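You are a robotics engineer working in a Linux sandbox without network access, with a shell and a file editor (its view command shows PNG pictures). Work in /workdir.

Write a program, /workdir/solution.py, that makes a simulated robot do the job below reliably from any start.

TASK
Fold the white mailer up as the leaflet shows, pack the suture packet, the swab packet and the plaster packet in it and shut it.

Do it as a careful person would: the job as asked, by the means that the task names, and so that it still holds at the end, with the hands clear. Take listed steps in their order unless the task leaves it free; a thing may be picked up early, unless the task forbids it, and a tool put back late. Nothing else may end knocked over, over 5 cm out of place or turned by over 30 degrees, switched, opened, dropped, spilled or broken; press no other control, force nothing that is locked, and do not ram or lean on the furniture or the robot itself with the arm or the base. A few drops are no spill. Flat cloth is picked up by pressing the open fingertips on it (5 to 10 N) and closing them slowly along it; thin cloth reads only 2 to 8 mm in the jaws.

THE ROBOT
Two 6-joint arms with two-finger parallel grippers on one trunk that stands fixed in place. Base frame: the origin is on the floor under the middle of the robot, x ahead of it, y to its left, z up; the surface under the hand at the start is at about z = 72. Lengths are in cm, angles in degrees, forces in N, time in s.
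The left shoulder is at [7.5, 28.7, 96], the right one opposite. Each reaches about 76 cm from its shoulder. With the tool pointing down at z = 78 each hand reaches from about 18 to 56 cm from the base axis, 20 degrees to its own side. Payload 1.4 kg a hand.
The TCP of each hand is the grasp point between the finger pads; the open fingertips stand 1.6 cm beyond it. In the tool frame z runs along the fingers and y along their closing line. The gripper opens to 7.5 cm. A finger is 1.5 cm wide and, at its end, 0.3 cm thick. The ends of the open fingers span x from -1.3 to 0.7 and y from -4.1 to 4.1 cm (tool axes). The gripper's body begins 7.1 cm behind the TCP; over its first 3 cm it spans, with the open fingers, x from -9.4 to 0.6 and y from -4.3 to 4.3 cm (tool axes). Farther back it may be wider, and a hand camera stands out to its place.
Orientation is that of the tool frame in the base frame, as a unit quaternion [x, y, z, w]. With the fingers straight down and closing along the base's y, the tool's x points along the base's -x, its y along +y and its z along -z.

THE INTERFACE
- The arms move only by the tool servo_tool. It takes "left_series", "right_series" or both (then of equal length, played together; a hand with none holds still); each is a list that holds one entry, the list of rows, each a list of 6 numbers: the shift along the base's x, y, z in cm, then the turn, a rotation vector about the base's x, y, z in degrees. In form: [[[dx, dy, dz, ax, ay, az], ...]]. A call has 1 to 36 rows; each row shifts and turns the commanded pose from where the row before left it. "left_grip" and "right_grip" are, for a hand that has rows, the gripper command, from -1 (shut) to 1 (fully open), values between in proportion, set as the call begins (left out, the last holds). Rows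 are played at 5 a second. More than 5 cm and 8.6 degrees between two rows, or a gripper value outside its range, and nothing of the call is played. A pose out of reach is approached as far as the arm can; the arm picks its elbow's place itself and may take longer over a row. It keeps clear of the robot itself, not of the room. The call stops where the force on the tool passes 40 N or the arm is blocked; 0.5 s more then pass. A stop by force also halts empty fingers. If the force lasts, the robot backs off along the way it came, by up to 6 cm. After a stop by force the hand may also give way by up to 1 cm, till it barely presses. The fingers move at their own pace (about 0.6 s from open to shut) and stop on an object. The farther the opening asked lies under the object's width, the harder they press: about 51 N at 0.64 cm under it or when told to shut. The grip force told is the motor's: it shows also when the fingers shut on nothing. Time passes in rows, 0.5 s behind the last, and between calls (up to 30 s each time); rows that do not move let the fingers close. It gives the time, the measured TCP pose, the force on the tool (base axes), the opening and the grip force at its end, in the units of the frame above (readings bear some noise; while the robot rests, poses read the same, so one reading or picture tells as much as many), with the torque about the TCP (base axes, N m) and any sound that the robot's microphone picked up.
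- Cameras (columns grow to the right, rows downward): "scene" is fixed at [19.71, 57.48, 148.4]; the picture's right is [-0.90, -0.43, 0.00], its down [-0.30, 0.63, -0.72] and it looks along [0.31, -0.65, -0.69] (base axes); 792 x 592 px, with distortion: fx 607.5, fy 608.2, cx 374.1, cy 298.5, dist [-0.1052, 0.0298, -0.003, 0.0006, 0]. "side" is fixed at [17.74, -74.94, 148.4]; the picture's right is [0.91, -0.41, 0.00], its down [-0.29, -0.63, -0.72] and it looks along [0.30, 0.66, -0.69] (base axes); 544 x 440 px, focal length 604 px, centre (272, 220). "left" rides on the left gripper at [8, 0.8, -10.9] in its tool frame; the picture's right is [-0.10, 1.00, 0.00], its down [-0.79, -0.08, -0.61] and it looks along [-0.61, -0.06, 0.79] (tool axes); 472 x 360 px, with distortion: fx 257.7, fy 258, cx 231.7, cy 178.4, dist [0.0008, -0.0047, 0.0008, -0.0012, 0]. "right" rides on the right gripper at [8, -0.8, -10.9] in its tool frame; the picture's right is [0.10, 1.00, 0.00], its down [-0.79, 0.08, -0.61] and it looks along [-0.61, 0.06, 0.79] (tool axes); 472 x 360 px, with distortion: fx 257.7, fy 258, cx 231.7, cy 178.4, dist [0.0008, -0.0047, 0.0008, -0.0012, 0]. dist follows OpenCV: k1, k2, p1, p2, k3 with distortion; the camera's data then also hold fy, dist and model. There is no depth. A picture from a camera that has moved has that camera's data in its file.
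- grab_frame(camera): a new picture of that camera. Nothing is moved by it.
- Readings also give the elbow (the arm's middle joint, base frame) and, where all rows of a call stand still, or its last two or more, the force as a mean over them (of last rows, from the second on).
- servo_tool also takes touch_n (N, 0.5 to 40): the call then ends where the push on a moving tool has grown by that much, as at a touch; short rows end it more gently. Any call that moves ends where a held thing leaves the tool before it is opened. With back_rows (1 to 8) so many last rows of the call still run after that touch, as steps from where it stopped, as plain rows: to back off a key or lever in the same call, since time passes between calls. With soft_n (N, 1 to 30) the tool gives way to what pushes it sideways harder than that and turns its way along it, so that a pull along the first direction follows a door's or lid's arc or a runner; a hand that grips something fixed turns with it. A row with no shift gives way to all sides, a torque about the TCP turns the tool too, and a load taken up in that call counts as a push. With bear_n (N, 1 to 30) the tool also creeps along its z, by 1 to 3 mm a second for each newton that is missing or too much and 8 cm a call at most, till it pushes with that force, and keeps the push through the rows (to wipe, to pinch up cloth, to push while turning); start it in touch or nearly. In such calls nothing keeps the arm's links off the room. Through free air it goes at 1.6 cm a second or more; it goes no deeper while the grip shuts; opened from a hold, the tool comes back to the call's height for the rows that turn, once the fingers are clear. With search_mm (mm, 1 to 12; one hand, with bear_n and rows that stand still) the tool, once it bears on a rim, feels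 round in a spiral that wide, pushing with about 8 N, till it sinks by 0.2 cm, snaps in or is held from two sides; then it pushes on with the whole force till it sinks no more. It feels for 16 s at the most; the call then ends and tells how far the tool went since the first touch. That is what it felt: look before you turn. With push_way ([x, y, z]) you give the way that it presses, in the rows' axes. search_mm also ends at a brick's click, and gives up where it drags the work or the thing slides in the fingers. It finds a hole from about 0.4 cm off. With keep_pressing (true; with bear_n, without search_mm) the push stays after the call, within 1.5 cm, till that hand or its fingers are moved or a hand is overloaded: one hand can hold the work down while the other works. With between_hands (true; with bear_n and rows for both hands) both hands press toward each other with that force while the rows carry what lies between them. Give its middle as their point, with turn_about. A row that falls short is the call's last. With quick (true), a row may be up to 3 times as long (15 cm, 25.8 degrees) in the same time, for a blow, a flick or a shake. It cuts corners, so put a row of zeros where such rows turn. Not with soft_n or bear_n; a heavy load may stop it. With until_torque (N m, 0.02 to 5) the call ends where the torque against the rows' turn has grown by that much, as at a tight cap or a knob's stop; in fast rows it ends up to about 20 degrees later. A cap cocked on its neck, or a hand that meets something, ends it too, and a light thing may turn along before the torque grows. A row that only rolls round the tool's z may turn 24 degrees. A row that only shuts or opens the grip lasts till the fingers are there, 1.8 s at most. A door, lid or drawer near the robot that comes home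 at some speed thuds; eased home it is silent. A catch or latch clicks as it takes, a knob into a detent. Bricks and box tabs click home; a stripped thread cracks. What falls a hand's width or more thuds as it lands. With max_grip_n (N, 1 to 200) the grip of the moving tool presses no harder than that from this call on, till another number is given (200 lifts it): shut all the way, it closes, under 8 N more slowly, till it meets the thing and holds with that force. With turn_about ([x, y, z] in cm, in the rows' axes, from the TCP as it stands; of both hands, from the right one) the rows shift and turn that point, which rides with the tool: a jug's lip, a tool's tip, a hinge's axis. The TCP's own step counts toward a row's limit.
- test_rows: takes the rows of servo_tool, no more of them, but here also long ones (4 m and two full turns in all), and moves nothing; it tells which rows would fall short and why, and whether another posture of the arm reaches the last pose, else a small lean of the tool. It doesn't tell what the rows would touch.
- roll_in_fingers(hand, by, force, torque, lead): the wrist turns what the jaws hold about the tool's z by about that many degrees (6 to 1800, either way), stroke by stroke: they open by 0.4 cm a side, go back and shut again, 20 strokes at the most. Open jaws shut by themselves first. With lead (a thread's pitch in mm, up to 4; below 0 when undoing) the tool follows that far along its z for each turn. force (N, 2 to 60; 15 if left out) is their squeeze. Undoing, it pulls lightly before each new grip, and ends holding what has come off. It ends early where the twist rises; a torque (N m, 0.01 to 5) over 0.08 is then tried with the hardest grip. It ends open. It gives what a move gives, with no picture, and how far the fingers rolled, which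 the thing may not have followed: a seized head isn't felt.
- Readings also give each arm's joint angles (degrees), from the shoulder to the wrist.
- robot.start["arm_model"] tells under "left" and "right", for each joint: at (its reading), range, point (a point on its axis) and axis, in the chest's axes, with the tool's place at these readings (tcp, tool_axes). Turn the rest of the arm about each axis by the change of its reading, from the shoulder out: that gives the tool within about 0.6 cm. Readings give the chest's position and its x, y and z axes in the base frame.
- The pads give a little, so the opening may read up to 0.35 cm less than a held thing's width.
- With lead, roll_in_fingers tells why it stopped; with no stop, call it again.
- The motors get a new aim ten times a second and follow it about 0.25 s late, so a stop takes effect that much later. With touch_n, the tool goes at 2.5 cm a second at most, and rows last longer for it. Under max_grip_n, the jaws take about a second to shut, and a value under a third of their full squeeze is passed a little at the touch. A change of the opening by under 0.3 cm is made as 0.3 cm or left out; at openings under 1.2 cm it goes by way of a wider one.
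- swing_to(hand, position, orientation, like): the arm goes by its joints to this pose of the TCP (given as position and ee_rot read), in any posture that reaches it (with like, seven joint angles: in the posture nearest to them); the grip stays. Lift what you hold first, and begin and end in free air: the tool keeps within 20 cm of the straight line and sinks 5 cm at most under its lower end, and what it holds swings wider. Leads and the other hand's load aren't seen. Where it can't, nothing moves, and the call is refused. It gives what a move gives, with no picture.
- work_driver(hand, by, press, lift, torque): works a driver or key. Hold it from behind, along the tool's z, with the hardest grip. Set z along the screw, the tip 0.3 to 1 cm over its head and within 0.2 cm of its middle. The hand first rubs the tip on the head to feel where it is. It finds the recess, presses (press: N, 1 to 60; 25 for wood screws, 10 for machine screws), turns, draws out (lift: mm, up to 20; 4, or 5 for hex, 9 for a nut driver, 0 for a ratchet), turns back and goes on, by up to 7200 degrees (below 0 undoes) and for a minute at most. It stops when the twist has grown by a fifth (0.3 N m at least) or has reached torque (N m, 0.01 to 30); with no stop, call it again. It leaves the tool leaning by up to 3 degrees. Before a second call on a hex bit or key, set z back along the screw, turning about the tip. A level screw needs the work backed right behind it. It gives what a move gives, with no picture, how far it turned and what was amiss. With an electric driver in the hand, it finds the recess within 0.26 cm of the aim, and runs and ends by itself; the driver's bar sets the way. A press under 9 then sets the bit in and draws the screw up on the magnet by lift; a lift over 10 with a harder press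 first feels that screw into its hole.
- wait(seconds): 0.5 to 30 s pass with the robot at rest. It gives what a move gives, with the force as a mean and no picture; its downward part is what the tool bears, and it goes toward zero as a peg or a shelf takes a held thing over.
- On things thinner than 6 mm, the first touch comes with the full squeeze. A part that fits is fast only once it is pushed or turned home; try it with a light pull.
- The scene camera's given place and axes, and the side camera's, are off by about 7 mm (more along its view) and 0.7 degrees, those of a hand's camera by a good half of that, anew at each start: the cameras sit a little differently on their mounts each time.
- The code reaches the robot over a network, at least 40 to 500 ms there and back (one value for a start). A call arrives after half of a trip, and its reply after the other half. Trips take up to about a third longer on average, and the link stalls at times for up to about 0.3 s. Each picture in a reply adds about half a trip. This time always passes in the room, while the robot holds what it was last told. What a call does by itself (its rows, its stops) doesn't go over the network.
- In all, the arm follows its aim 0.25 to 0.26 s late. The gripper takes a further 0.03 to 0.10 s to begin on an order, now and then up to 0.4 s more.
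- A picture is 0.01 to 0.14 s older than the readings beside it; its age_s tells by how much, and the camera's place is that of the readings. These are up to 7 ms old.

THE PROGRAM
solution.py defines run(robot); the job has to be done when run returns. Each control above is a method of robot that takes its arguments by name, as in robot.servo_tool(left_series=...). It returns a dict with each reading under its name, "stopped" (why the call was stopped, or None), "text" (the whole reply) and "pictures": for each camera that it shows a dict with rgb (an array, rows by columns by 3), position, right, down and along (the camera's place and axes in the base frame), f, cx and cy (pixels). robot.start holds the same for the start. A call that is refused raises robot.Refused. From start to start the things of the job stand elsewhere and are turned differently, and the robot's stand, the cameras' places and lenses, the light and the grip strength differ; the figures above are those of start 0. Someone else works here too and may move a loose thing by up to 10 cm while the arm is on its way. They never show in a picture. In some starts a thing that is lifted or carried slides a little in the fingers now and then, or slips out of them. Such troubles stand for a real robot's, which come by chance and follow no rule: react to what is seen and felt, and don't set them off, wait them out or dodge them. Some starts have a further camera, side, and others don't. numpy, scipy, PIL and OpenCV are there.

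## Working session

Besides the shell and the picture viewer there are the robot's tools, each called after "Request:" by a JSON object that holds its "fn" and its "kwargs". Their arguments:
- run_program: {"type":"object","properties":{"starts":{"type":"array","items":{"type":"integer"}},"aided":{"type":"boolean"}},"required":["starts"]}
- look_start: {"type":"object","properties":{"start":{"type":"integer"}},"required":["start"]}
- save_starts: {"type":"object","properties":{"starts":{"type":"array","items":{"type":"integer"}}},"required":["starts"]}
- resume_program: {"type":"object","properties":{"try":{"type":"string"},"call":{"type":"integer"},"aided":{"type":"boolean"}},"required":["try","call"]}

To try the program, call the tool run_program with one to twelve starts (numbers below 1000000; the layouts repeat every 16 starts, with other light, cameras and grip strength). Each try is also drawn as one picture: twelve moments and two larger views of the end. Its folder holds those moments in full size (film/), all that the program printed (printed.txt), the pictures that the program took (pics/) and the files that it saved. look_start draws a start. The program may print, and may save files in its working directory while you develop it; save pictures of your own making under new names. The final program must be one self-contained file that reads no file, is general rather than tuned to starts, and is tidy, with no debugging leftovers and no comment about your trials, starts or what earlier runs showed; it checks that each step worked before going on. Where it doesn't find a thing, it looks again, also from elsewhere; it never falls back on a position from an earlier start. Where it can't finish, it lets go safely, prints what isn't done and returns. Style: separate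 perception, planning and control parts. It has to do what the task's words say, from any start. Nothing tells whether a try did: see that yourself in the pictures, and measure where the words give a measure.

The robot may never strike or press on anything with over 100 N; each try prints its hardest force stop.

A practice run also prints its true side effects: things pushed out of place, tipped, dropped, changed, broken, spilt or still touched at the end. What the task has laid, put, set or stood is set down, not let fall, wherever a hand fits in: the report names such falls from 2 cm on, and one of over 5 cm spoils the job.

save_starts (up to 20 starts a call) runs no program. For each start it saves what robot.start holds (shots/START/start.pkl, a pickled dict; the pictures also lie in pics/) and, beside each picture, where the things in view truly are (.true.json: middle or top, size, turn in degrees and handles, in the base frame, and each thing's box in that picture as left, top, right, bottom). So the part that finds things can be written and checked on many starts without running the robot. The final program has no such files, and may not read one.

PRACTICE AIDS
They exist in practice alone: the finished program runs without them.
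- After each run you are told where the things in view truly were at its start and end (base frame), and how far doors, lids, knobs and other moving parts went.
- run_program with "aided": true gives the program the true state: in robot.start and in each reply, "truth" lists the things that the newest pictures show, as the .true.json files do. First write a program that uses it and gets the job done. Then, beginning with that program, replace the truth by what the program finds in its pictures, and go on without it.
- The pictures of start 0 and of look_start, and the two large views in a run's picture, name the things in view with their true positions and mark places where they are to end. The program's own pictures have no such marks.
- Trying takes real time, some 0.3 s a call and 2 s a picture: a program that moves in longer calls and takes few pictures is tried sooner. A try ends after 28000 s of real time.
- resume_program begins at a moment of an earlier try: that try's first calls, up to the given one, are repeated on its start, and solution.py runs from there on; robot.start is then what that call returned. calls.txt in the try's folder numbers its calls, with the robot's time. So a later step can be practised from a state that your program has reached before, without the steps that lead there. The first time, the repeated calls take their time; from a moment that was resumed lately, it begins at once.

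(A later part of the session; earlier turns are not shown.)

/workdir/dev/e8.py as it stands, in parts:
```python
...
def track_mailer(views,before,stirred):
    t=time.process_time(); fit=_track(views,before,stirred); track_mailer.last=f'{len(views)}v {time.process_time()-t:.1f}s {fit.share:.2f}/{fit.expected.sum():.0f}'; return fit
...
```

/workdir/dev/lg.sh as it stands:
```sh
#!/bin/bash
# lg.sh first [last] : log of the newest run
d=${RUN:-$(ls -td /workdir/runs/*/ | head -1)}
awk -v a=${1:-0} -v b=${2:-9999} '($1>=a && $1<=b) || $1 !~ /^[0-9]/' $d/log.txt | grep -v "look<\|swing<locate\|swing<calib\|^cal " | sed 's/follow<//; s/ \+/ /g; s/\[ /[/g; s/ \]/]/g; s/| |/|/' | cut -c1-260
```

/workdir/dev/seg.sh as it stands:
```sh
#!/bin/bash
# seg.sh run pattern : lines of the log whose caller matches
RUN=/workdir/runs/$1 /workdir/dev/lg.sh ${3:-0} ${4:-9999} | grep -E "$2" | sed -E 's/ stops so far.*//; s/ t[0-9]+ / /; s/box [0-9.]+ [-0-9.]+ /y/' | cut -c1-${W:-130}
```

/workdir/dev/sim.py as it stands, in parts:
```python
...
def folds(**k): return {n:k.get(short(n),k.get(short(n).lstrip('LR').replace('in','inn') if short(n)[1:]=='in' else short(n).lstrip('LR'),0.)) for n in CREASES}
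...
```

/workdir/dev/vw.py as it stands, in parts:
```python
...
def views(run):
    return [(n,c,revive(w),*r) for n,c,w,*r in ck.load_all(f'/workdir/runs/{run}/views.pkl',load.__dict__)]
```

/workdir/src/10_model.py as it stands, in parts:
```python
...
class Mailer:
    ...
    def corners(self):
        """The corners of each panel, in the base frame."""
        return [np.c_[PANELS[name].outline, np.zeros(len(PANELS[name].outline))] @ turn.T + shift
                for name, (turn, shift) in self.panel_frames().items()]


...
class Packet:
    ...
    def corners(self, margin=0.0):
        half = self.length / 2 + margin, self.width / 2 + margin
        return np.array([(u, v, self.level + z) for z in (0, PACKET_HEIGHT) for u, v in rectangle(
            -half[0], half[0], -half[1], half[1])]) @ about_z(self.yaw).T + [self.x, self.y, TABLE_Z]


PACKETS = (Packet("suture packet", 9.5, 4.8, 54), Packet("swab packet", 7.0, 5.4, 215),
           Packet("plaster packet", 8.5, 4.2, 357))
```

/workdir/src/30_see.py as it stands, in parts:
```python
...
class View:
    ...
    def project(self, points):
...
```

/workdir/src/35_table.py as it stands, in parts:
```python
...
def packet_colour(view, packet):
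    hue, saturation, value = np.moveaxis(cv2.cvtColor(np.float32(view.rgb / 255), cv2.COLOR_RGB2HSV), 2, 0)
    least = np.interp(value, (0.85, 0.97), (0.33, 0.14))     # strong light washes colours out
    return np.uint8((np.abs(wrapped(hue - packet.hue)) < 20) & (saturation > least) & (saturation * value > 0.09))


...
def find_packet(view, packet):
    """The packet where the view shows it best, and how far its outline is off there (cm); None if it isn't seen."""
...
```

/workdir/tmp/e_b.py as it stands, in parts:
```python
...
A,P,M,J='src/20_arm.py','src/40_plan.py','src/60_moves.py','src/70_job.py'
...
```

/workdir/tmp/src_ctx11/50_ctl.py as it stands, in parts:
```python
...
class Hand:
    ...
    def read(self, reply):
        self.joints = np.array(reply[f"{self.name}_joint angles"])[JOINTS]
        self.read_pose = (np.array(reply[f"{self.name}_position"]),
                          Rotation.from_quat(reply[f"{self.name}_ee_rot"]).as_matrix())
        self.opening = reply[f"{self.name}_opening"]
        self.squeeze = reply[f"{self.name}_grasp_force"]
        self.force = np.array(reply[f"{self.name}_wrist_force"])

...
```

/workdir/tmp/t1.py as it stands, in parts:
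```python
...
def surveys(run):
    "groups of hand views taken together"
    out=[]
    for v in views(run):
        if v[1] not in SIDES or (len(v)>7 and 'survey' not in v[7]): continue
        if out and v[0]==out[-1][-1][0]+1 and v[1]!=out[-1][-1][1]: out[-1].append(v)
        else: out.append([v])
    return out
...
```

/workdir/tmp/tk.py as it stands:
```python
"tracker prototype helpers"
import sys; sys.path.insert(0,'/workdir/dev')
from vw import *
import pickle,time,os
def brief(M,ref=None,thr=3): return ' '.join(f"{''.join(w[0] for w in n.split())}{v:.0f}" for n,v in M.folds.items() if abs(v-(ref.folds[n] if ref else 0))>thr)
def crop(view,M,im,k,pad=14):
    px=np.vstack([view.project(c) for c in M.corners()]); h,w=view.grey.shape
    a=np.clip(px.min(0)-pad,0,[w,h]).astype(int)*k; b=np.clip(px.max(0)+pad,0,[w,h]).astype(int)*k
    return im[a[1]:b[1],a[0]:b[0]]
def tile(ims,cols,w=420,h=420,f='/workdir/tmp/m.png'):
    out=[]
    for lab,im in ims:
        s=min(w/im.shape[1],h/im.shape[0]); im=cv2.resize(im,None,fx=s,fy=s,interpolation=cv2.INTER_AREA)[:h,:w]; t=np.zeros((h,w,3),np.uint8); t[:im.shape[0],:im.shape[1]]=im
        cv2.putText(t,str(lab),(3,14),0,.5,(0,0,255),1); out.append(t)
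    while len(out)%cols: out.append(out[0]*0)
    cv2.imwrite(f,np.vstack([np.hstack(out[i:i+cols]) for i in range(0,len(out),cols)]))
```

```bash
cd /workdir && cat dev/vw.py; cat tmp/t1.py; cat tmp/t2.py; cat dev/load.py; cat src/30_see.py
```

```text
"""logged views: vs=views('045_start3') -> list of (call, camera, View, true mailer, job mailer, packets)"""
from load import *
import load,ck
def revive(w):
    rgb=cv2.imdecode(w.rgb,1); v=View(dict(rgb=rgb,f=1,cx=0,cy=0,position=w.position,right=w.axes[0],down=w.axes[1],along=w.axes[2]))
    for k,x in w.__dict__.items():
        if x is not None and k not in('rgb','hidden'): setattr(v,k,x)
    if getattr(w,'hidden',None) is not None and w.hidden.ndim==1: v.hidden=np.unpackbits(w.hidden)[:v.grey.size].reshape(v.grey.shape); v.blocked|=v.hidden
    return v
def views(run):
    return [(n,c,revive(w),*r) for n,c,w,*r in ck.load_all(f'/workdir/runs/{run}/views.pkl',load.__dict__)]
from tk import *
def surveys(run):
    "groups of hand views taken together"
    out=[]
    for v in views(run):
        if v[1] not in SIDES or (len(v)>7 and 'survey' not in v[7]): continue
        if out and v[0]==out[-1][-1][0]+1 and v[1]!=out[-1][-1][1]: out[-1].append(v)
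        else: out.append([v])
    return out
def test(run,g,show=False):
    V=[v[2] for v in g]; T=g[-1][3]; B=g[0][4]; st=g[0][6]; ages=g[-1][8]
    t=time.time(); fit=track_mailer(V,B,st); t=time.time()-t; M=fit.mailer
    d=(M.origin-T.origin)@about_z(T.yaw); err={n:M.folds[n]-T.folds[n] for n in CREASES if 'top' not in n}
    for s in SIDES: err[part(s,'inner wall')]=M.bend(s)-T.bend(s)
    bad=' '.join(f"{''.join(w[0] for w in n.split())}{T.folds[n]:.0f}{e:+.0f}{'?' if ages[n]>2 else ''}" for n,e in err.items() if abs(e)>3)
    print(f"{g[0][0]} {''.join('LR'[v[1]<0] for v in g)} {t:.1f}s {fit.share:.2f}/{fit.expected.sum():.0f} d {d[0]:.2f} {d[1]:.2f} {wrapped(M.yaw-T.yaw):.1f} mv {np.linalg.norm(B.origin-T.origin):.1f} {wrapped(B.yaw-T.yaw):.0f} | {bad}",flush=True)
    return fit
if __name__=='__main__':
    for g in surveys(sys.argv[1]):
        if len(sys.argv)<3 or int(sys.argv[2])<=g[0][0]<=int(sys.argv[3]): test(sys.argv[1],g)
from t1 import *
def draw(V,M,k=3,span=2):
    im=cv2.resize(V.rgb[:,:,::-1],None,fx=k,fy=k,interpolation=cv2.INTER_CUBIC); o=Outline(V,M); off,f=o.match(span)
    for p,a,b in zip(o.pixels,off,f): cv2.circle(im,tuple(np.int32(((p+.5)*k-.5)*16)),22,(0,170,0) if b and abs(a)<1.3 else (0,0,255),-1,16,4)
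    return im
if __name__=='__main__':
    ims=[]
    for g in surveys(sys.argv[1]):
        if str(g[0][0]) in sys.argv[2:]:
            fit=test('',g); print('   true',brief(g[-1][3]),'| stirred',g[0][6]); print('   est ',brief(fit.mailer))
            for v in g: ims.append((f'{v[0]} est',crop(v[2],g[-1][3],draw(v[2],fit.mailer),3,25)))
    tile(ims,4,450,520)
"""exec the src parts into one namespace for offline tests"""
import glob,sys
sys.path.insert(0,'/workdir/dev')
for _f in sorted(glob.glob('/workdir/src/[0-9]*.py')): exec(compile(open(_f).read(),_f,'exec'),globals())
np.set_printoptions(precision=2,suppress=True,linewidth=200)
def overlay(view,mailer,span=3,k=2):
    im=cv2.resize(view.rgb[:,:,::-1],None,fx=k,fy=k,interpolation=cv2.INTER_CUBIC); o=Outline(view,mailer); off,f=o.match(span)
    for p,a,b in zip(o.pixels,off,f): cv2.circle(im,tuple(np.int32(((p+.5)*k-.5)*16)),20,(0,200,0) if b and abs(a)<1.3 else (0,0,255),-1,16,4)
    return im
# ======================================================================================
# Perception: cameras, and the mailer's edges in their pictures
# ======================================================================================

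class View:
    """A picture and its camera. A hand's view also keeps the arm's readings."""

    def __init__(self, picture):
        self.rgb = np.asarray(picture["rgb"])
        self.lens = np.array([[picture["f"], 0, picture["cx"]],
                              [0, picture.get("fy", picture["f"]), picture["cy"]], [0, 0, 1]])
        self.distortion = np.array(picture.get("dist", np.zeros(5)), float)
        self.position = self.read_position = np.array(picture["position"], float)
        self.axes = self.read_axes = unit([picture["right"], picture["down"], picture["along"]])
        self.read_pose = self.joints = self.moving = None
        self.grey = cv2.GaussianBlur(self.rgb.astype(np.float32).mean(2), (0, 0), 0.6)
        dark = cv2.GaussianBlur(self.grey, (0, 0), 2.5) < 0.3 * np.percentile(self.grey, 97)
        self.blocked = cv2.dilate(np.uint8(dark), np.ones((7, 7)))      # where the robot is in the way
        self.hidden = np.zeros_like(self.blocked)                       # ... for certain

    def hide(self, shapes):
        """Marks the pixels behind these convex shapes."""
        for pixels in self.project(shapes):
            cv2.fillConvexPoly(self.hidden, cv2.convexHull(np.int32(pixels)), 1)
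        self.hidden = cv2.dilate(self.hidden, np.ones((13, 13)))
        self.blocked |= self.hidden

    def project(self, points):
        local = (points - self.position) @ self.axes.T
        x, y = np.moveaxis(local[..., :2] / np.maximum(local[..., 2:], 0.5), -1, 0)
        k1, k2, p1, p2, _ = self.distortion
        r2 = np.minimum(x * x + y * y, 2)
        scale = 1 + k1 * r2 + k2 * r2 * r2
        bent = np.stack([x * scale + 2 * p1 * x * y + p2 * (r2 + 2 * x * x),
                         y * scale + 2 * p2 * x * y + p1 * (r2 + 2 * y * y)], -1)
        return bent * np.diag(self.lens)[:2] + self.lens[:2, 2]

    def rays(self, pixels):
        flat = cv2.undistortPoints(np.array(pixels, float).reshape(-1, 1, 2), self.lens, self.distortion)[:, 0]
        return np.c_[flat, np.ones(len(flat))] @ self.axes

    def onto_level(self, pixels, z):
        rays = self.rays(pixels)
        return self.position + rays * (z - self.position[2]) / rays[:, 2:]

    def shows(self, pixels, margin=3):
        return ((pixels >= margin) & (pixels < np.array(self.grey.shape[::-1]) - 1 - margin)).all(-1)

    def move(self, change):
        self.position, self.axes = self.position + change[:3], self.axes @ rotation(change[3:]).T


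def sampled(image, pixels, order=1):
    return map_coordinates(image, [pixels[..., 1], pixels[..., 0]], order=order, mode="nearest")


EDGE_SPACING = 0.45


def edge_samples():
    """Points along all outlines of the flat blank: their panel, place and outward direction."""
    names, points, outward = [], [], []
    for name, panel in PANELS.items():
        for a, b in zip(panel.outline, np.roll(panel.outline, -1, 0)):
            length = np.linalg.norm(b - a)
            for share in (steps(0.3, length - 0.3, EDGE_SPACING) / length if length > 0.9 else []):
                u, v = a + share * (b - a)
                on_notch, on_tab = u < -11.6 and abs(v) < 1.3, abs(v) > 22.4 and 1.7 < abs(u) < 4
                if not on_notch and not on_tab:
                    names.append(name)
                    points.append((u, v, CARD / 2))
                    outward.append(((b - a)[1] / length, (a - b)[0] / length, 0))
    return np.array([list(PANELS).index(name) for name in names]), np.array(points), np.array(outward)


EDGE_PANEL, EDGE_POINT, EDGE_OUTWARD = edge_samples()


def carried_by(crease, name):
    return name == crease or name != "floor" and carried_by(crease, PANELS[name].parent)


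CARRIED = np.array([[carried_by(crease, name) for crease in CREASES] for name in PANELS])


def inner_sides(outline):
    """Rows (a, b, c) such that a u + b v + c > 0 within a convex outline."""
    inward = unit(np.roll(outline, -1, 0) - outline) @ [[0, 1], [-1, 0]]
    return np.resize(np.c_[inward, 0.02 - (outline * inward).sum(1)], (10, 3))


INNER_SIDES = np.float32([inner_sides(panel.outline) for panel in PANELS.values()])


def panel_hits(frames, eye, targets):
    """For each panel and each ray from the eye through a target: at what share of the way they meet (inf: never)."""
    turns, shifts = (np.float32(items) for items in zip(*frames.values()))
    start = np.einsum("pi,pij->pj", np.float32(eye) - shifts, turns)[..., None]
    rays = turns.transpose(0, 2, 1) @ np.float32(targets - eye).T
    share = (np.float32(CARD) * (start[:, 2] > CARD / 2) - start[:, 2]) / (rays[:, 2] + 1e-9)
    spots = start + share[:, None] * rays
    spots[:, 2] = 1
    return np.where((share > 0) & ((INNER_SIDES @ spots).min(1) > 0), share, np.inf)


class Outline:
    """The edges of the mailer that a view should show."""

    def __init__(self, view, mailer, every=1):
        frames = mailer.panel_frames()
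        turns, shifts = (np.array(items) for items in zip(*frames.values()))
        points, outward = ((turns[EDGE_PANEL] @ vectors[..., None])[..., 0] for vectors in (EDGE_POINT, EDGE_OUTWARD))
        points, normal = points + shifts[EDGE_PANEL], turns[EDGE_PANEL, :, 2]
        sight = view.position - points
        facing = (unit(sight) * normal).sum(1, keepdims=True)
        normal = normal * np.sign(facing)
        points = points + normal * CARD / 2 * np.minimum(np.abs(facing) / 0.15, 1)
        pixels = view.project(points)
        keep = every * np.flatnonzero((view.shows(pixels) & (sight @ view.axes[2] < -2))[::every])
        keep = keep[sampled(view.blocked, pixels[keep], 0) == 0]
        hits = panel_hits(frames, view.position, points[keep] - 0.1 * outward[keep])
        hits[EDGE_PANEL[keep], np.arange(len(keep))] = np.inf
        keep = keep[hits.min(0) > 1]
        points, pixels, outward, normal, facing = (values[keep] for values in (points, pixels, outward, normal, facing))
        along = view.project(points + 0.05 * np.cross(normal, outward)) - pixels
        length = np.linalg.norm(along, axis=1) / 0.05 * EDGE_SPACING
        clear, alone = length > 0.7, np.ones(len(keep), bool)
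        for beyond in (0.25, 0.6):
            hits = panel_hits(frames, view.position, points + beyond * outward)
            nothing = np.isinf(hits.min(0))
            same_shade = np.abs((turns[hits.argmin(0), :, 2] * normal).sum(1)) > cosd(30)
            clear &= nothing | ~same_shade | (hits.min(0) > 1.04)
            alone &= nothing
        across = along @ [[0, 1], [-1, 0]]
        across *= ((view.project(points + 0.05 * outward) - pixels) * across).sum(1, keepdims=True)
        self.view, self.panel, self.length = view, EDGE_PANEL[keep][clear], every * length[clear]
        self.points, self.pixels, self.across = points[clear], pixels[clear], unit(across[clear] + 1e-12)
        self.lit = (alone & (normal[:, 2] > 0.8) & (np.abs(facing[:, 0]) > 0.15))[clear]    # brighter than what is behind

    def weights(self):
        """The length of edge (px) that each point stands for; edges that fall on each other share it."""
        pixels, across, length = np.float32(self.pixels), np.float32(self.across), np.float32(self.length)
        off, along = ((pixels @ way.T - (pixels * way).sum(1)) for way in (across, across[:, ::-1] * np.float32([1, -1])))
        overlap = np.maximum(1 - np.abs(along) / np.maximum(length[:, None], length), 0) * np.minimum(length[:, None] / length, 1)
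        return np.minimum(length, 10) / np.maximum((overlap * np.clip(2 - np.abs(off) / 2, 0, 1) * (across @ across.T) ** 2).sum(0), 1)

    def contrast(self, offsets):
        """How much each point's surroundings look like its edge, at these offsets across it."""
        spots = self.pixels[:, None] + offsets[None, :, None] * self.across[:, None]
        inner, outer = (sampled(self.view.grey, spots + way * self.across[:, None]) for way in (-0.75, 0.75))
        drop = np.where(self.lit[:, None], (inner - outer) * (inner > 100), 30 * np.tanh(np.abs(inner - outer) / 30))
        return drop * (sampled(self.view.blocked, spots, 0) == 0)

    def match(self, span):
        """The offset of the likeliest edge within the span (px) from each point, and whether there is one."""
        offsets = np.arange(-span - 0.25, span + 0.26, 0.25)
        contrast = self.contrast(offsets)
        peaks = (contrast[:, 1:-1] >= np.maximum(contrast[:, :-2], contrast[:, 2:])) * contrast[:, 1:-1]
        best = (peaks * np.exp(-0.5 * (offsets[1:-1] / span) ** 2)).argmax(1)
        return offsets[best + 1], peaks[np.arange(len(best)), best] > np.where(self.lit, 12, 6)

    def gradients(self, mailer):
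        """How the points move across their edges (px) with the mailer's place, its folds and the camera."""
        by_point = np.stack([((self.view.project(self.points + 0.01 * axis) - self.pixels) * self.across).sum(1)
                             for axis in np.eye(3)], 1) / 0.01

        def by_turn(pivot):
            return np.radians(np.cross(self.points - pivot, by_point))

        frames, by_folds = mailer.panel_frames(), []
        for name in CREASES:
            (turn, shift), panel = frames[name], PANELS[name]
            by_folds.append(by_turn(turn @ [*panel.crease, CARD / 2] + shift) @ turn @ [*panel.axis, 0])
        return (np.c_[by_point[:, :2], by_turn(mailer.origin)[:, 2], np.transpose(by_folds) * CARRIED[self.panel]],
                -np.c_[by_point, by_turn(self.view.position)])


@dataclass
class Fit:
    mailer: Mailer
    support: np.ndarray     # for each panel, how many points of its edges were found
    expected: np.ndarray    # ... and how many should have been in sight
    covariance: np.ndarray  # of the place, the folds and each view's camera

    @property
    def share(self):
        return self.support.sum() / max(self.expected.sum(), 1)


def fit_edges(views, mailer, spans, place=(0, 0), folds=0, camera=(0, 0)):
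    """Moves the mailer and the views' cameras, within these spreads, till the edges match the pictures."""
    spread = np.r_[place[0], place[0], place[1], np.broadcast_to(folds, len(CREASES)),
                   np.tile(np.repeat(camera, 3), len(views))] + 1e-4
    own, change = 3 + len(CREASES), np.zeros(len(spread))
    for span in spans:
        rows, misses, support, expected = [], [], np.zeros(len(PANELS)), np.zeros(len(PANELS))
        for index, view in enumerate(views):
            outline = Outline(view, mailer)
            offsets, found = outline.match(span)
            row = np.zeros((len(offsets), len(spread)))
            row[:, :own], row[:, own + 6 * index:own + 6 * index + 6] = outline.gradients(mailer)
            rows.append(row[found])
            misses.append(offsets[found])
            np.add.at(support, outline.panel, found & (np.abs(offsets) < 1.3))
            np.add.at(expected, outline.panel, 1)
        rows, misses, step = np.vstack(rows), np.concatenate(misses), np.zeros(len(spread))
        for scale in np.array([1, 0.5, 0.3, 0.2, 0.2]) * span:
            weights = 1 / (1 + ((misses - rows @ step) / scale) ** 2) / max(1, scale) ** 2
            covariance = np.linalg.inv(rows.T * weights @ rows + np.diag(spread ** -2))
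            step = covariance @ (rows.T @ (weights * misses) - change / spread ** 2)
        change += step
        mailer = Mailer(mailer.x + step[0], mailer.y + step[1], mailer.yaw + step[2],
                        {name: mailer.folds[name] + more for name, more in zip(CREASES, step[3:])})
        for view, move in zip(views, step[own:].reshape(-1, 6)):
            view.move(move)
    return Fit(mailer, support, expected, covariance)


def aim_roughly(view, mailer, reach=8):
    """Turns a view's camera, by up to `reach` about each axis, to where the mailer's outline fits best."""
    outline = Outline(view, mailer)
    pixels, across = outline.pixels[outline.lit], outline.across[outline.lit]
    smooth = cv2.GaussianBlur(view.grey, (0, 0), 3)
    slope = np.dstack(np.gradient(smooth)[::-1]) * (cv2.dilate(view.blocked, np.ones((9, 9))) == 0)[..., None]
    slope /= np.linalg.norm(slope, axis=2, keepdims=True) + 1.5
    rays = (outline.points[outline.lit] - view.position) @ view.axes.T
    turns = np.array(np.meshgrid(steps(-reach, reach, 0.8), steps(-reach, reach, 0.8), steps(-reach, reach, 2)))
    turns = turns.reshape(3, -1).T
    turned = np.einsum("ni,kij->knj", rays, Rotation.from_rotvec(turns, degrees=True).as_matrix())
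    spots = np.rint(turned[..., :2] / turned[..., 2:] * view.lens[0, 0] + view.lens[:2, 2]).astype(int)
    inside = view.shows(spots)
    spots[~inside] = 0
    score = (-(slope[spots[..., 1], spots[..., 0]] * across).sum(2) * inside).sum(1)
    view.move(np.r_[0, 0, 0, turns[score.argmax()] @ view.axes])


def calibrate_arm(arm, views, blank):
    """Fits an arm's errors to its camera's views of the flat blank; tells how many views agree."""
    for rough in (True, False):
        sightings = []
        for view in views:
            view.position, view.axes = arm.true_camera(view)
            if rough:
                aim_roughly(view, blank)
            fit = fit_edges([view], blank, (16, 12, 8, 5, 3, 3) if rough else (8, 5, 3, 3), camera=(1.5, 4))
            if fit.share > 0.6 and fit.support.sum() > 50:
                sightings.append((view, view.position, view.axes, fit.covariance[-6:, -6:]))
        misfits = arm.calibrate(sightings)
    return np.count_nonzero(misfits < 3)


def calibrate_arms(arms, views, blank):
    """Calibrates both arms, whose feet also tell where the blank lies. Gives the blank, or None if views disagree."""
    for arm, own in zip(arms, views):
        arm.errors = np.zeros_like(arm.errors)
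        calibrate_arm(arm, own, blank)
    shift = np.mean([arm.errors[12:14] for arm in arms], 0)
    blank = blank.moved_to(*blank.pose - [*shift, 0])
    for arm in arms:
        arm.errors[12:14] -= shift
    return blank if min(calibrate_arm(arm, own, blank) for arm, own in zip(arms, views)) >= 5 else None
```

```bash
cd /workdir && cat > tmp/q1.py <<'EOF'
from t1 import *
for s in sys.argv[1:]:
    run=f'050_start{s}'; L=open(f'/workdir/runs/{run}/log.txt').read().split('\n'); draws={int(l.split()[0])+1 for l in L if ' follow<draw' in l}
    out=[]
    for g in surveys(run):
        if g[0][0] in draws:
            T=g[-1][3]; M=track_mailer([v[2] for v in g],g[0][4],g[0][6]).mailer
            out.append(f"{g[0][0]}:"+','.join(f"{T.folds[n]:.0f}{M.folds[n]-T.folds[n]:+.1f}" for n in('front wall','back wall')))
    print(s,*out,flush=True)
EOF
cd tmp && (python3 q1.py 16 17 18 24 > q1a.txt & python3 q1.py 25 27 28 29 30 > q1b.txt; wait; cat q1a.txt q1b.txt)
```

```text
16 247:73-0.6,88-0.1 249:72-0.5,93-0.0 251:62-0.9,93+0.1 253:51-0.2,91-4.6 269:82-0.8,89-0.1 271:88+0.1,88-0.4
17 251:73-0.4,90-0.4 253:71-0.4,93-0.2 255:63-1.3,90+0.8 257:67-1.0,82-0.6 273:86-0.3,79-0.2 275:86-0.6,83-0.3 277:88-0.1,86-0.5 279:87+0.0,88-0.8 321:80-0.8,91-0.3 323:85-0.3,86-1.1 325:85-0.7,88-0.3 327:88-2.4,88-0.1 343:79-0.9,92-0.6 345:84-0.9,88-0.4 347:87-0.6,87+0.4
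18 226:71-0.5,92+0.1 228:68-0.9,93+0.4 230:60-0.3,92+0.2 232:49-1.1,91+0.3 248:83-0.7,85+0.3 250:87-0.2,85+0.1 252:87-0.3,88+0.1 294:79-0.9,89+15.4 296:84-0.6,87-0.3 298:87-0.1,88+0.3 343:75-1.0,91-0.3 345:80-0.8,89-0.0 347:83-0.6,89+0.2 349:89-0.5,86-0.6 365:76-0.8,93-6.8 367:76-0.8,93-3.3 369:76-0.7,93-3.2 371:78-0.5,92-5.2
24 271:72-0.7,92-0.1 273:70-0.5,93-0.4 275:61-0.6,93-0.6 277:54-0.8,91-0.3 303:80-0.3,88-0.6 305:86-0.3,88-0.4 307:87-0.1,86+0.1
25 258:73-0.4,88+0.3 260:75-0.6,90+0.2 262:72-0.5,91+0.2 264:77-0.6,81+0.7 290:77-0.7,87+0.1 292:83-0.4,88-0.4 294:87-0.2,87+0.5
27 237:70-0.2,90-1.2 239:73-0.5,89-0.7 241:64-0.9,93+0.2 243:50-0.5,92+0.2 260:84-0.3,84-0.6 262:87-0.1,86-0.5 264:87-0.0,88-0.5
28 269:74+0.0,91-0.8 271:73+0.1,93-0.4 273:70+0.4,91-1.4 275:76+0.1,83-0.1 291:78-0.5,90+0.4 293:83-0.5,87+0.6 295:87-0.2,87+0.6
29 249:74-0.6,88+0.1 251:73-0.7,92-0.1 253:67-1.1,92+0.1 255:71-0.4,80-0.0 281:87-0.0,82+0.1 283:87-0.1,87-0.4
30 338:85-0.1,83-0.7 340:87+0.3,89-0.4
```

```bash
cd /workdir && W=200 dev/seg.sh 050_start17 '.' 490 506;  W=200 dev/seg.sh 050_start30 '.' 586 592; W=200 dev/seg.sh 050_start25 '.' 411 418; W=200 dev/seg.sh 050_start16 '.' 391 412
```

```text
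491 look_inside y-2 | l [-3. 16.1 14.1] F[-3 2 0] op5.5
492 swing<stand_by y-2 | l [-0.1 23.3 20.9] F[5 1 2] op7.5 | r [-0. 22.9 20.6] F[-4 0 -1] op7.5
494 SEEN 2v 4.0s 0.73/698 d 0.02 0.06 0.6 
494 MARK shutting the lid
494 MARK folding a wing in
495 swing<hold_lid y-2 | r [0.7 1.8 24.2] F[-1 -1 -1] op5.0
496 approach y-2 | r [0.6 1.9 24.1] F[0 0 -2] op5.0
497 hold_lid y-2 | r [2.4 1.8 18.] F[1 1 -2] op5.0
498 grip<hold_lid y-2 | r [2.4 1.8 17.8] F[-1 1 -2] op0.0
498 TROUBLE the tuck flap is not between the fingers
499 swing<stand_by y-2 | l [-0. 23. 20.9] F[-4 0 -1] op7.5
500 swing<stand_by y-2 | r [0.3 23.2 19.7] F[-5 -1 -1] op7.5
502 SEEN 2v 3.4s 0.70/702 d 0.04 0.04 0.6 
502 MARK folding a wing in
503 swing<hold_lid y-2 | r [0.8 2. 23.3] F[0 -1 -1] op5.1
504 approach y-2 | r [0.8 2. 23.3] F[2 -3 0] op5.1
505 hold_lid y-2 | r [2.6 1.9 17.9] F[0 0 -2] op5.1
506 grip<hold_lid y-2 | r [2.7 2. 17.6] F[1 0 -1] op0.0
506 TROUBLE the tuck flap is not between the fingers
586 swing<stand_by y-1 | l [0.1 23.2 20.8] F[5 1 2] op7.5 | r [0.2 22.9 21.1] F[-4 0 -1] op7.5
588 SEEN 2v 33.2s 0.67/670 d 0.21 -0.05 0.2 
588 MARK shutting the lid
588 MARK folding a wing in
589 swing<hold_lid y-1 | r [0.3 1.9 23.7] F[0 0 -2] op5.0
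590 approach y-1 | r [0.4 1.9 23.7] F[0 -1 1] op5.0
591 hold_lid y-1 | r [2.4 2.1 17.9] F[0 0 -2] op5.0
592 grip<hold_lid y-1 | r [2.5 2.1 17.5] F[0 -1 -1] op0.0
592 TROUBLE the tuck flap is not between the fingers
412 SEEN 2v 1.9s 0.85/775 d 0.16 -0.16 -0.1 
412 MARK shutting the lid
412 MARK folding a wing in
413 swing<hold_lid y0 | r [6. 1.9 24.9] F[3 -1 1] op5.0
414 approach y0 | r [6. 2. 24.8] F[1 -2 0] op5.0
415 hold_lid y0 | r [6.1 2.1 18.1] F[3 -2 1] op5.0
416 grip<hold_lid y1 | tuck=2 | r [5.9 2.1 18.4] F[4 -2 0] op0.2 g51
417 hold_lid y1 | r [6. 2.1 18.3] F[1 -2 -10] op0.2 g51
418 swing<push_along y1 | l [2.5 20.9 13.8] F[0 0 -2] op0.0
391 SEEN 2v 2.0s 0.88/783 d -0.26 0.02 0.6 
391 MARK shutting the lid
391 MARK folding a wing in
392 swing<hold_lid y-0 | r [5.3 2.2 25.1] F[2 -2 0] op5.0
393 approach y-0 | r [5.5 2.1 24.7] F[3 -3 0] op5.0
394 hold_lid y-0 | r [5.6 2. 18.3] F[4 -2 0] op5.0
395 grip<hold_lid y-0 | r [5.5 2. 18.2] F[4 -3 0] op0.2 g51
396 hold_lid y-0 | r [5.5 2. 18.2] F[5 -4 -8] op0.2 g51
397 swing<push_along y-0 | l [1.5 21. 13.9] F[0 0 -1] op0.0
398 push_along y-0 | tuck=2 Lwing=76 | l [0.2 9.8 11.] F[-2 -2 3] op0.0
399 push_along y-0 T6 | lid=4 tuck=6 Lwing=172 | l [5.2 4.7 11.4] F[4 -2 -2] op0.0
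400 push_along y-0 T5 | Lwing=93 | l [5.6 18.1 12.] F[-4 0 2] op0.0
401 push_along y-0 T5 | l [1.4 20.9 13.9] F[-4 0 1] op0.0
402 swing<stand_by y-0 T5 | l [-0.6 23. 21.1] F[0 -1 2] op7.5
403 let_go_of_lid y-0 T5 | r [6.3 2. 18.2] F[1 0 -5] op0.2 g51
404 grip<let_go_of_lid y-0 | lid=-1 tuck=0 | r [6.2 2. 18.1] F[0 0 0] op4.0
404 TROUBLE the right hand can't reach [48. -3. 99.]
405 swing<stand_by y-0 | l [-0.4 23. 21.6] F[-4 -1 -1] op7.5
406 swing<stand_by y-0 | r [-0.7 22.8 20.2] F[-4 0 0] op7.5
408 SEEN 2v 3.5s 0.89/715 d -0.23 -0.02 0.2 
408 MARK folding a wing in
409 swing<hold_lid y-0 | l [6.8 1.2 24.5] F[2 -2 3] op5.0
410 approach y-0 | l [7. 1. 25.2] F[4 -2 1] op5.0
411 hold_lid y-0 | l [4.4 2.9 18.6] F[0 0 -1] op5.0
412 grip<hold_lid y-1 | tuck=-3 | l [5.2 2.9 18.1] F[-1 1 -3] op0.2 g51
```

```bash
cd /workdir && cat src/35_table.py; W=150 dev/seg.sh 050_start24 '.' 397 425; cat > tmp/q2.py <<'EOF'
from tk import *
run,a,b=sys.argv[1],int(sys.argv[2]),int(sys.argv[3]); ims=[]
for v in views(run):
    if a<=v[0]<=b:
        out=[]
        for p in PACKETS:
            f,m=find_packet(v[2],p); t=v[5].get(p.name)
            if f: out.append(f"{p.name[:3]} {f.x:.1f} {f.y:.1f} {f.yaw:.0f} m{m:.2f} (true {t['centre'][0]:.1f} {t['centre'][1]:.1f} {t['centre'][2]:.1f} {t['yaw']:.0f})")
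        print(v[0],v[1],v[7],*out,sep=' | '); ims.append((v[0],v[2].rgb[:,:,::-1].copy()))
tile(ims[:8],4,400,305)
EOF
cd tmp; python3 q2.py 050_start24 397 425
```

```text
# ======================================================================================
# Perception: what lies on the table
# ======================================================================================

CELL = 0.5
MAP_X, MAP_Y = np.meshgrid(np.arange(0, 90, CELL), np.arange(-64, 64, CELL), indexing="ij")


def from_above(view, image):
    """An image of this view laid out on the table's map, and the cells that it shows."""
    pixels = view.project(np.dstack([MAP_X, MAP_Y, np.full_like(MAP_X, TABLE_Z)])).astype(np.float32)
    laid_out = cv2.remap(cv2.GaussianBlur(image, (0, 0), 1.2), pixels, None, cv2.INTER_LINEAR, borderMode=cv2.BORDER_REPLICATE)
    return laid_out, view.shows(pixels) & (sampled(view.hidden, pixels, 0) == 0)


def cells_under(shapes, margin=0.0):
    """The cells of the map within a margin of these convex shapes."""
    cells = np.zeros(MAP_X.shape, np.uint8)
    for corners in shapes:
        hull = cv2.convexHull(np.int32(np.rint((corners[:, 1::-1] - [MAP_Y[0, 0], MAP_X[0, 0]]) / CELL)))
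        cv2.fillConvexPoly(cells, hull, 1)
    return cv2.distanceTransform(1 - cells, cv2.DIST_L2, 3) * CELL <= margin


def find_blank(view):
    """The best fit of the flat blank anywhere on the table."""
    shade, seen = from_above(view, np.log(view.grey + 20))
    slope = np.array(np.gradient(cv2.GaussianBlur(shade, (0, 0), 1))) * seen
    slope = np.float32(slope / (np.linalg.norm(slope, axis=0) + 0.02))
    beyond = EDGE_POINT + 0.6 * EDGE_OUTWARD + [0, 0, TABLE_Z]
    outer = np.isinf(panel_hits(Mailer(0, 0, 0).panel_frames(), np.array([0, 0, 1e3]), beyond).min(0))
    guesses = []
    for yaw in range(-180, 180, 3):
        cells = np.int32(np.rint(EDGE_POINT[outer] @ about_z(yaw).T / CELL)) + 60
        pattern = np.zeros((121, 121, 3), np.float32)
        np.add.at(pattern, (cells[:, 0], cells[:, 1]), -EDGE_OUTWARD[outer] @ about_z(yaw).T)
        score = sum(cv2.filter2D(slope[axis], -1, pattern[..., axis], borderType=cv2.BORDER_CONSTANT) for axis in (0, 1))
        guesses.append((score.max(), MAP_X.flat[score.argmax()], MAP_Y.flat[score.argmax()], yaw))
    return fit_edges([view], Mailer(*max(guesses)[1:]), (8, 5, 3, 3), place=(2, 4))


def bare_table(views, blank):
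    """The cells that some view shows as plain grey table."""
    around = cells_under(blank.corners(), 9) & ~cells_under(blank.corners(), 3) & (MAP_X > 34)
    bare = np.zeros(MAP_X.shape, bool)
    for view in views:
        colour, seen = from_above(view, np.log(view.rgb.astype(np.float32) + 20))
        plain = seen & (np.hypot(*np.gradient(colour, axis=(0, 1))).max(2) < 0.035)
        if np.count_nonzero(plain & around) > 200:
            tone = colour - np.median(colour[plain & around], 0)
            plain &= (np.ptp(tone, axis=2) < 0.12) & (np.abs(tone.mean(2)) < 0.35)
            bare |= cv2.morphologyEx(np.uint8(plain), cv2.MORPH_OPEN, np.ones((7, 7))) > 0
    return bare


def table_edge(view, blank):
    """How far ahead the table begins, if the view shows a long straight edge across the robot's front."""
    colour, seen = from_above(view, np.log(view.rgb.astype(np.float32) + 20))
    along_x, along_y = (np.abs(slope).max(2) for slope in np.gradient(colour, axis=(0, 1)))
    counted = seen & ~cells_under(blank.corners(), 2) & (np.abs(MAP_Y) < 45)
    marks = np.float32(counted & (along_x > 0.02) & (along_x > 2 * along_y))
    edge = 0.0
    for slant in np.arange(-0.05, 0.051, 0.01):
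        cells = np.dstack([(MAP_Y - MAP_Y[0, 0]), MAP_X + slant * MAP_Y]) / CELL
        found, looked = (sampled(np.float32(image), cells).sum(1) for image in (marks, counted))
        edge = max([edge, *MAP_X[(found > 0.6 * looked) & (found * CELL > 18) & (MAP_X[:, 0] < 40), 0]])
    return edge


def packet_colour(view, packet):
    hue, saturation, value = np.moveaxis(cv2.cvtColor(np.float32(view.rgb / 255), cv2.COLOR_RGB2HSV), 2, 0)
    least = np.interp(value, (0.85, 0.97), (0.33, 0.14))     # strong light washes colours out
    return np.uint8((np.abs(wrapped(hue - packet.hue)) < 20) & (saturation > least) & (saturation * value > 0.09))


def shows_inside(view, mailer, packet):
    """Whether a view from above shows the packet's colour within the box's walls."""
    pixels = np.argwhere(cv2.morphologyEx(packet_colour(view, packet), cv2.MORPH_OPEN, np.ones((3, 3))))[:, ::-1]
    if len(pixels) == 0:
        return False
    spots = (view.onto_level(pixels, TABLE_Z + packet.level + PACKET_HEIGHT) - mailer.origin) @ about_z(mailer.yaw)
    return np.count_nonzero((np.abs(spots[:, :2]) < [HALF_DEPTH, HALF_WIDTH]).all(1)) > 200


def find_packet(view, packet):
    """The packet where the view shows it best, and how far its outline is off there (cm); None if it isn't seen."""
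    coloured = packet_colour(view, packet)
    joined = cv2.morphologyEx(coloured, cv2.MORPH_CLOSE, np.ones((5, 5)))
    ways = np.array([cosd(np.arange(0, 360, 7.5)), sind(np.arange(0, 360, 7.5))])
    sightings = []
    for contour in cv2.findContours(joined, cv2.RETR_EXTERNAL, cv2.CHAIN_APPROX_SIMPLE)[0]:
        hull = cv2.convexHull(contour)[:, 0]
        if cv2.contourArea(hull) < 120 or view.rays(hull)[:, 2].max() > -0.1:
            continue
        spots = view.onto_level(hull, TABLE_Z + packet.level + PACKET_HEIGHT / 2)
        (x, y), size, angle = cv2.minAreaRect(np.float32(spots[:, :2]))
        if not (15 < x < 80 and abs(y) < 62 and 0.5 < size[0] * size[1] / packet.length / packet.width < 2.5):
            continue
        reach = (hull @ ways).max(0)
        scale = view.lens[0, 0] / np.linalg.norm(spots.mean(0) - view.position)

        def misses(place):
            corners = replace(packet, x=place[0], y=place[1], yaw=place[2]).corners()
            return ((view.project(corners) @ ways).max(0) - reach) / scale

        fit = min((least_squares(misses, [x, y, yaw], loss="soft_l1", f_scale=0.1) for yaw in (angle, angle + 90)),
                  key=lambda result: result.cost)
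        found = replace(packet, x=fit.x[0], y=fit.x[1], yaw=wrapped(fit.x[2], 180))
        label = view.project(found.corners(-1.3)[4:] * 0.5 + found.corners(-1.3)[[5, 6, 7, 4]] * 0.5)
        if view.shows(label).all() and sampled(coloured, label, 0).sum() < 3:
            sightings.append((np.sqrt(np.mean(fit.fun ** 2)), found))
    misfit, found = min(sightings, key=lambda sighting: sighting[0], default=(np.inf, None))
    return (found, misfit) if misfit < 0.8 else (None, np.inf)


397 SEEN 2v 3.4s 0.70/706 d -0.03 0.25 -0.5 
397 MARK packing the suture packet
398 swing<look_from y0 | l [-4.6 34.1 8.7] F[-2 0 0] op7.5
400 swing<look_from y0 | l [-1. 38.8 22.2] F[4 2 1] op7.5
402 swing<look_from y0 | l [-12.3 21.8 24.2] F[-3 0 0] op7.5
404 swing<look_from y0 | l [-11.1 32.8 24.1] F[-4 -1 -2] op7.5
406 swing<look_from y0 | r [-1.4 39. 21.9] F[4 1 2] op7.5
408 swing<look_from y0 | r [-12.3 22.3 24.3] F[-3 -1 -1] op7.5
410 swing<look_from y0 | r [-11.2 33.1 24.2] F[-4 0 -1] op7.5
414 swing<look_from y0 | l [-4.7 34.3 8.9] F[-1 1 -1] op7.5
416 swing<look_from y0 | l [-1.1 38.8 22.] F[5 1 2] op7.5
418 swing<look_from y0 | l [-12.1 21.9 24.2] F[-3 1 0] op7.5
420 swing<look_from y0 | l [-11.1 32.7 24.1] F[-3 1 -2] op7.5
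422 swing<look_from y0 | r [-1.5 39.2 21.7] F[4 1 2] op7.5
424 swing<look_from y0 | r [-12.2 22.1 24.2] F[-4 -1 -1] op7.5
397 | -1 | survey | sut 39.4 35.2 -2 m0.30 (true 40.0 33.7 72.8 -1)
399 | 1 | look_from | swa 56.6 34.2 0 m0.14 (true 57.2 33.1 72.8 0)
401 | 1 | look_from | sut 39.3 34.6 1 m0.15 (true 40.0 33.7 72.8 -1) | swa 56.5 34.4 1 m0.17 (true 57.2 33.1 72.8 0)
403 | 1 | look_from | swa 56.2 34.2 1 m0.19 (true 57.2 33.1 72.8 0) | pla 42.8 0.2 -90 m0.21 (true 42.8 -0.5 73.1 88)
405 | 1 | look_from | sut 39.4 34.5 1 m0.77 (true 40.0 33.7 72.8 -1) | swa 56.6 34.3 1 m0.22 (true 57.2 33.1 72.8 0)
407 | -1 | look_from
409 | -1 | look_from | pla 42.9 0.7 90 m0.11 (true 42.8 -0.5 73.1 88)
411 | -1 | look_from
412 | scene | look_over_table | sut 39.5 34.8 4 m0.29 (true 40.0 33.7 72.8 -1)
413 | side | look_over_table | swa 56.5 34.3 -2 m0.26 (true 57.2 33.1 72.8 0)
415 | 1 | look_from | swa 56.8 34.3 0 m0.12 (true 57.2 33.1 72.8 0)
417 | 1 | look_from | sut 39.4 34.6 0 m0.16 (true 40.0 33.7 72.8 -1) | swa 56.6 34.4 1 m0.15 (true 57.2 33.1 72.8 0)
419 | 1 | look_from | swa 56.3 34.3 1 m0.21 (true 57.2 33.1 72.8 0) | pla 42.9 0.3 -89 m0.23 (true 42.8 -0.5 73.1 88)
421 | 1 | look_from | swa 56.6 34.2 1 m0.20 (true 57.2 33.1 72.8 0)
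423 | -1 | look_from
425 | -1 | look_from | pla 42.8 0.6 90 m0.12 (true 42.8 -0.5 73.1 88)
```

View /workdir/tmp/m.png

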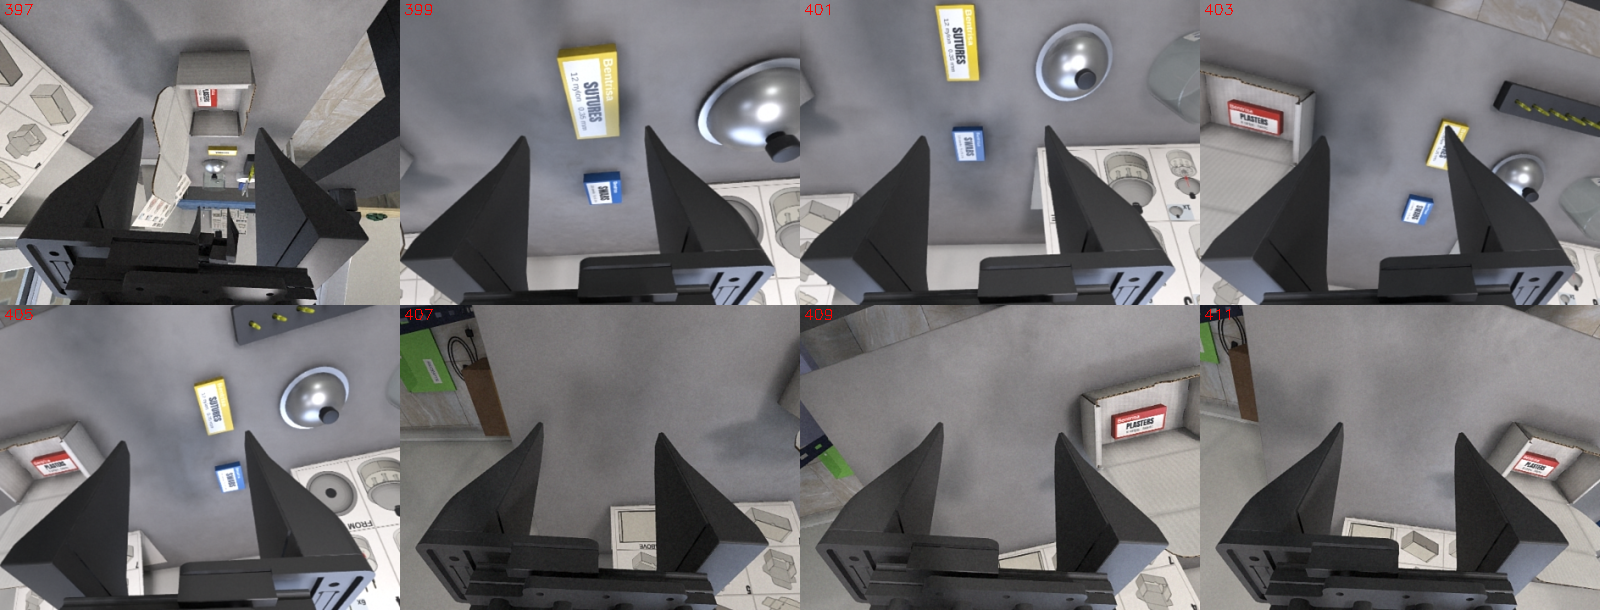

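```bash
cd /workdir/tmp && cat > q3.py <<'EOF'
from tk import *
ims=[]
for run,n,k in(('050_start24',399,0),('050_start24',405,0),('050_start30',490,0),('050_start30',67,1)):
    v=[v for v in views(run) if v[0]>=n][0]; V=v[2]; p=PACKETS[k]; t=v[5][p.name]; q=replace(p,x=t['centre'][0],y=t['centre'][1],yaw=t['yaw'])
    px=V.project(q.corners(2.5)); a=np.maximum(px.min(0).astype(int),0); b=px.max(0).astype(int); m=packet_colour(V,p)
    print(v[0],v[7],find_packet(V,p),t['centre'],t['yaw'])
    ims+=[(v[0],V.rgb[a[1]:b[1],a[0]:b[0],::-1].copy()),('mask',np.dstack([m*255]*3)[a[1]:b[1],a[0]:b[0]].copy())]
tile(ims,8,200,280)
EOF
python3 q3.py; cd ..; W=150 dev/seg.sh 050_start30 '.' 65 196 | grep -v look_from
```

```text
399 look_from (None, inf) [40.0, 33.7, 72.8] -1.0
405 look_from (Packet(name='suture packet', length=9.5, width=4.8, hue=54, x=np.float64(39.41231247007394), y=np.float64(34.54497847317043), yaw=np.float64(1.0408392712956243), level=0.0), np.float64(0.7692350240823167)) [40.0, 33.7, 72.8] -1.0
490 look_from (None, inf) [53.8, 34.2, 72.8] 180.0
67 look_from (None, inf) [40.7, 32.4, 72.8] -175.0
65 swing<move_aside y125 | l [29.1 -14.5 24.4] F[2 3 -1] op7.5
65 MARK moving the swab packet aside
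132 approach y125 | l [23.8 -20.8 4.1] F[-1 -2 -1] op7.5
133 take_packet y125 | l [23.4 -21.9 1.3] F[0 -2 -1] op7.5
134 grip<take_packet y125 | l [23.2 -22.3 1.3] F[-2 -3 -2] op5.3 g12
135 take_packet y125 | l [23.4 -21.9 5.1] F[0 0 2] op5.3 g12
136 approach y125 | l [25.6 -23. 5.2] F[3 3 2] op5.3 g10
137 set_down y125 | l [25.8 -22.6 1.4] F[0 0 -2] op5.3 g11
138 grip<set_down y125 | l [25.8 -22.7 1.3] F[-1 -1 -2] op7.5
139 set_down y125 | l [26.9 -20.9 10.] F[2 1 2] op7.5
140 swing<move_aside y125 | l [29.3 -14.2 24.2] F[0 0 3] op7.5
141 swing<stand_by y125 | l [27.4 -2.6 18.1] F[1 2 -1] op7.5 | r [-10.1 -16.8 18.2] F[3 -2 -1] op7.5
143 SEEN 2v 1.6s 0.96/519 d 0.07 0.04 0.0 
143 MARK laying the mailer straight
144 swing<make_room_for y125 | r [-24.3 -24.3 23.6] F[-2 3 2] op7.5
145 swing<pinch_fold y125 | l [-8.2 5.7 7.7] F[-8 0 0] op7.5
146 approach y125 | l [-4.8 5.6 2.] F[-2 0 -2] op7.5
147 pinch_fold y125 | l [-4.5 5.5 0.2] F[-4 -1 -26] op7.4
148 pinch_fold y125 | l [-5.6 5.4 -0.1] F[1 -1 -20] op5.7 g15
149 pinch_fold y124 | front=53 | l [-5.9 5.4 1.4] F[-1 0 -4] op5.4 g8 stopped:stopped in row 16 (left hand): the arm was blocked (hand on something ou
149 TROUBLE stopped in row 16 (left hand): the arm was blocked (hand on something outside); the commanded pose is now the measured one
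150 back_off y124 | front=22 | l [-7.4 5.8 3.4] F[1 0 -1] op7.5
151 back_off y123 | l [-4. 4.4 4.5] F[2 0 4] op7.5
152 back_off y123 | l [-4.3 4.3 13.7] F[0 0 2] op7.5
153 swing<stand_by y123 | r [-11.2 -16.6 18.1] F[1 -3 -1] op7.5
154 swing<stand_by y123 | l [27.3 -1.6 17.4] F[2 1 -1] op7.5
156 SEEN 2v 2.5s 0.94/480 d -0.01 0.01 0.8 
156 MARK laying the mailer straight
157 swing<make_room_for y123 | r [-25.9 -23.6 23.8] F[-3 2 2] op7.5
158 swing<pinch_fold y123 | l [-7.5 5.7 7.7] F[-6 0 0] op7.5
159 approach y123 | l [-4.2 5.8 1.6] F[0 1 -1] op7.5
160 pinch_fold y123 | l [-4. 5.5 -0.1] F[0 -1 -25] op7.5
161 pinch_fold y123 | front=24 | l [-4.3 5.4 -0.1] F[4 0 -21] op6.6 g10
162 pinch_fold y123 | front=35 | l [-4.2 5.5 -0.1] F[4 -2 -19] op6.4 g9
163 pinch_fold y123 | front=46 | l [-4.3 5.4 -0.1] F[4 -3 -17] op6.0 g8
164 pinch_fold y123 | front=53 | l [-4.9 5.5 -0.] F[4 -2 -15] op5.4 g14
165 pinch_fold y122 | front=62 | l [-5. 5.7 0.1] F[3 -2 -15] op5.2 g15
166 pinch_fold y122 | front=71 | l [-5. 5.9 0.3] F[0 -4 -18] op5.1 g9
167 pinch_fold y122 | front=81 | l [-4.9 6.1 0.3] F[0 -2 -19] op5.1 g8
168 pinch_fold y122 | l [-4.8 6.1 0.3] F[0 -3 -18] op5.1 g8
169 pinch_fold y122 | l [-4.8 6.1 0.3] F[1 -2 -18] op5.1 g8
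170 pinch_fold y122 | l [-4.8 6.1 0.3] F[1 -2 -19] op5.1 g8
171 pinch_fold y122 | l [-4.8 6.1 0.3] F[-1 -2 -19] op5.1 g8
172 pinch_fold y124 | front=44 | l [-5.1 5.8 0.4] F[1 0 -2] op7.1
173 pinch_fold y124 | l [-4.9 5.7 0.4] F[-1 0 0] op7.5
174 pinch_fold y124 | l [-4.7 5.7 0.5] F[-4 0 -1] op7.5
175 pinch_fold y124 | l [-3.9 5.5 9.] F[-1 0 0] op7.5
176 swing<stand_by y124 | l [26.6 -2.3 18.1] F[2 1 -1] op7.5
177 swing<stand_by y124 | l [26.8 -2.1 17.8] F[-1 0 -1] op7.5 | r [-11.1 -16.7 18.2] F[1 -2 -1] op7.5
179 SEEN 2v 1.4s 0.94/659 d -0.01 0.02 0.2 
179 MARK laying the mailer straight
180 swing<make_room_for y124 | r [-26.2 -24.2 23.8] F[-3 2 2] op7.5
181 swing<pinch_fold y124 | l [-7.6 5.7 8.1] F[-6 0 0] op7.5
182 approach y124 | l [-3.5 5.5 2.] F[1 0 -2] op7.5
183 pinch_fold y124 | l [-3. 5.3 -0.1] F[0 -1 -26] op7.5
184 pinch_fold y124 | front=72 | l [-3.1 5.4 -0.] F[1 -4 -23] op3.7 g3
185 pinch_fold y124 | front=89 | l [-2.8 5.4 -0.1] F[3 -2 -20] op2.9
186 pinch_fold y124 | front=106 | l [-2.8 5.3 -0.1] F[3 -3 -19] op2.1 g4
187 pinch_fold y124 | front=117 | l [-3.1 5.2 0.] F[6 -1 -14] op1.6 g7
188 pinch_fold y123 | l [-5.1 5.2 0.6] F[-2 0 -5] op0.7 stopped:stopped in row 4 (left hand): the arm was blocked (hand on something outside); the com
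188 TROUBLE stopped in row 4 (left hand): the arm was blocked (hand on something outside); the commanded pose is now the measured one
189 back_off y123 | front=96 | l [-5.8 5.6 1.3] F[1 0 -1] op3.2
190 back_off y122 T5 | front=84 | l [-6.4 5.4 3.1] F[4 0 3] op3.2
191 back_off y123 | front=64 | l [-5.4 5.6 13.6] F[-1 -1 3] op3.2
192 swing<stand_by y123 | r [-14.9 -17.4 18.1] F[1 -4 -1] op7.5
193 swing<stand_by y123 | l [23.7 -0.8 17.5] F[0 2 -1] op7.5
195 SEEN 2v 6.3s 0.89/524 d -0.01 0.04 0.4 
195 MARK laying the mailer straight
196 swing<make_room_for y123 | l [24.3 -11.8 23.4] F[-2 -3 2] op7.5
```

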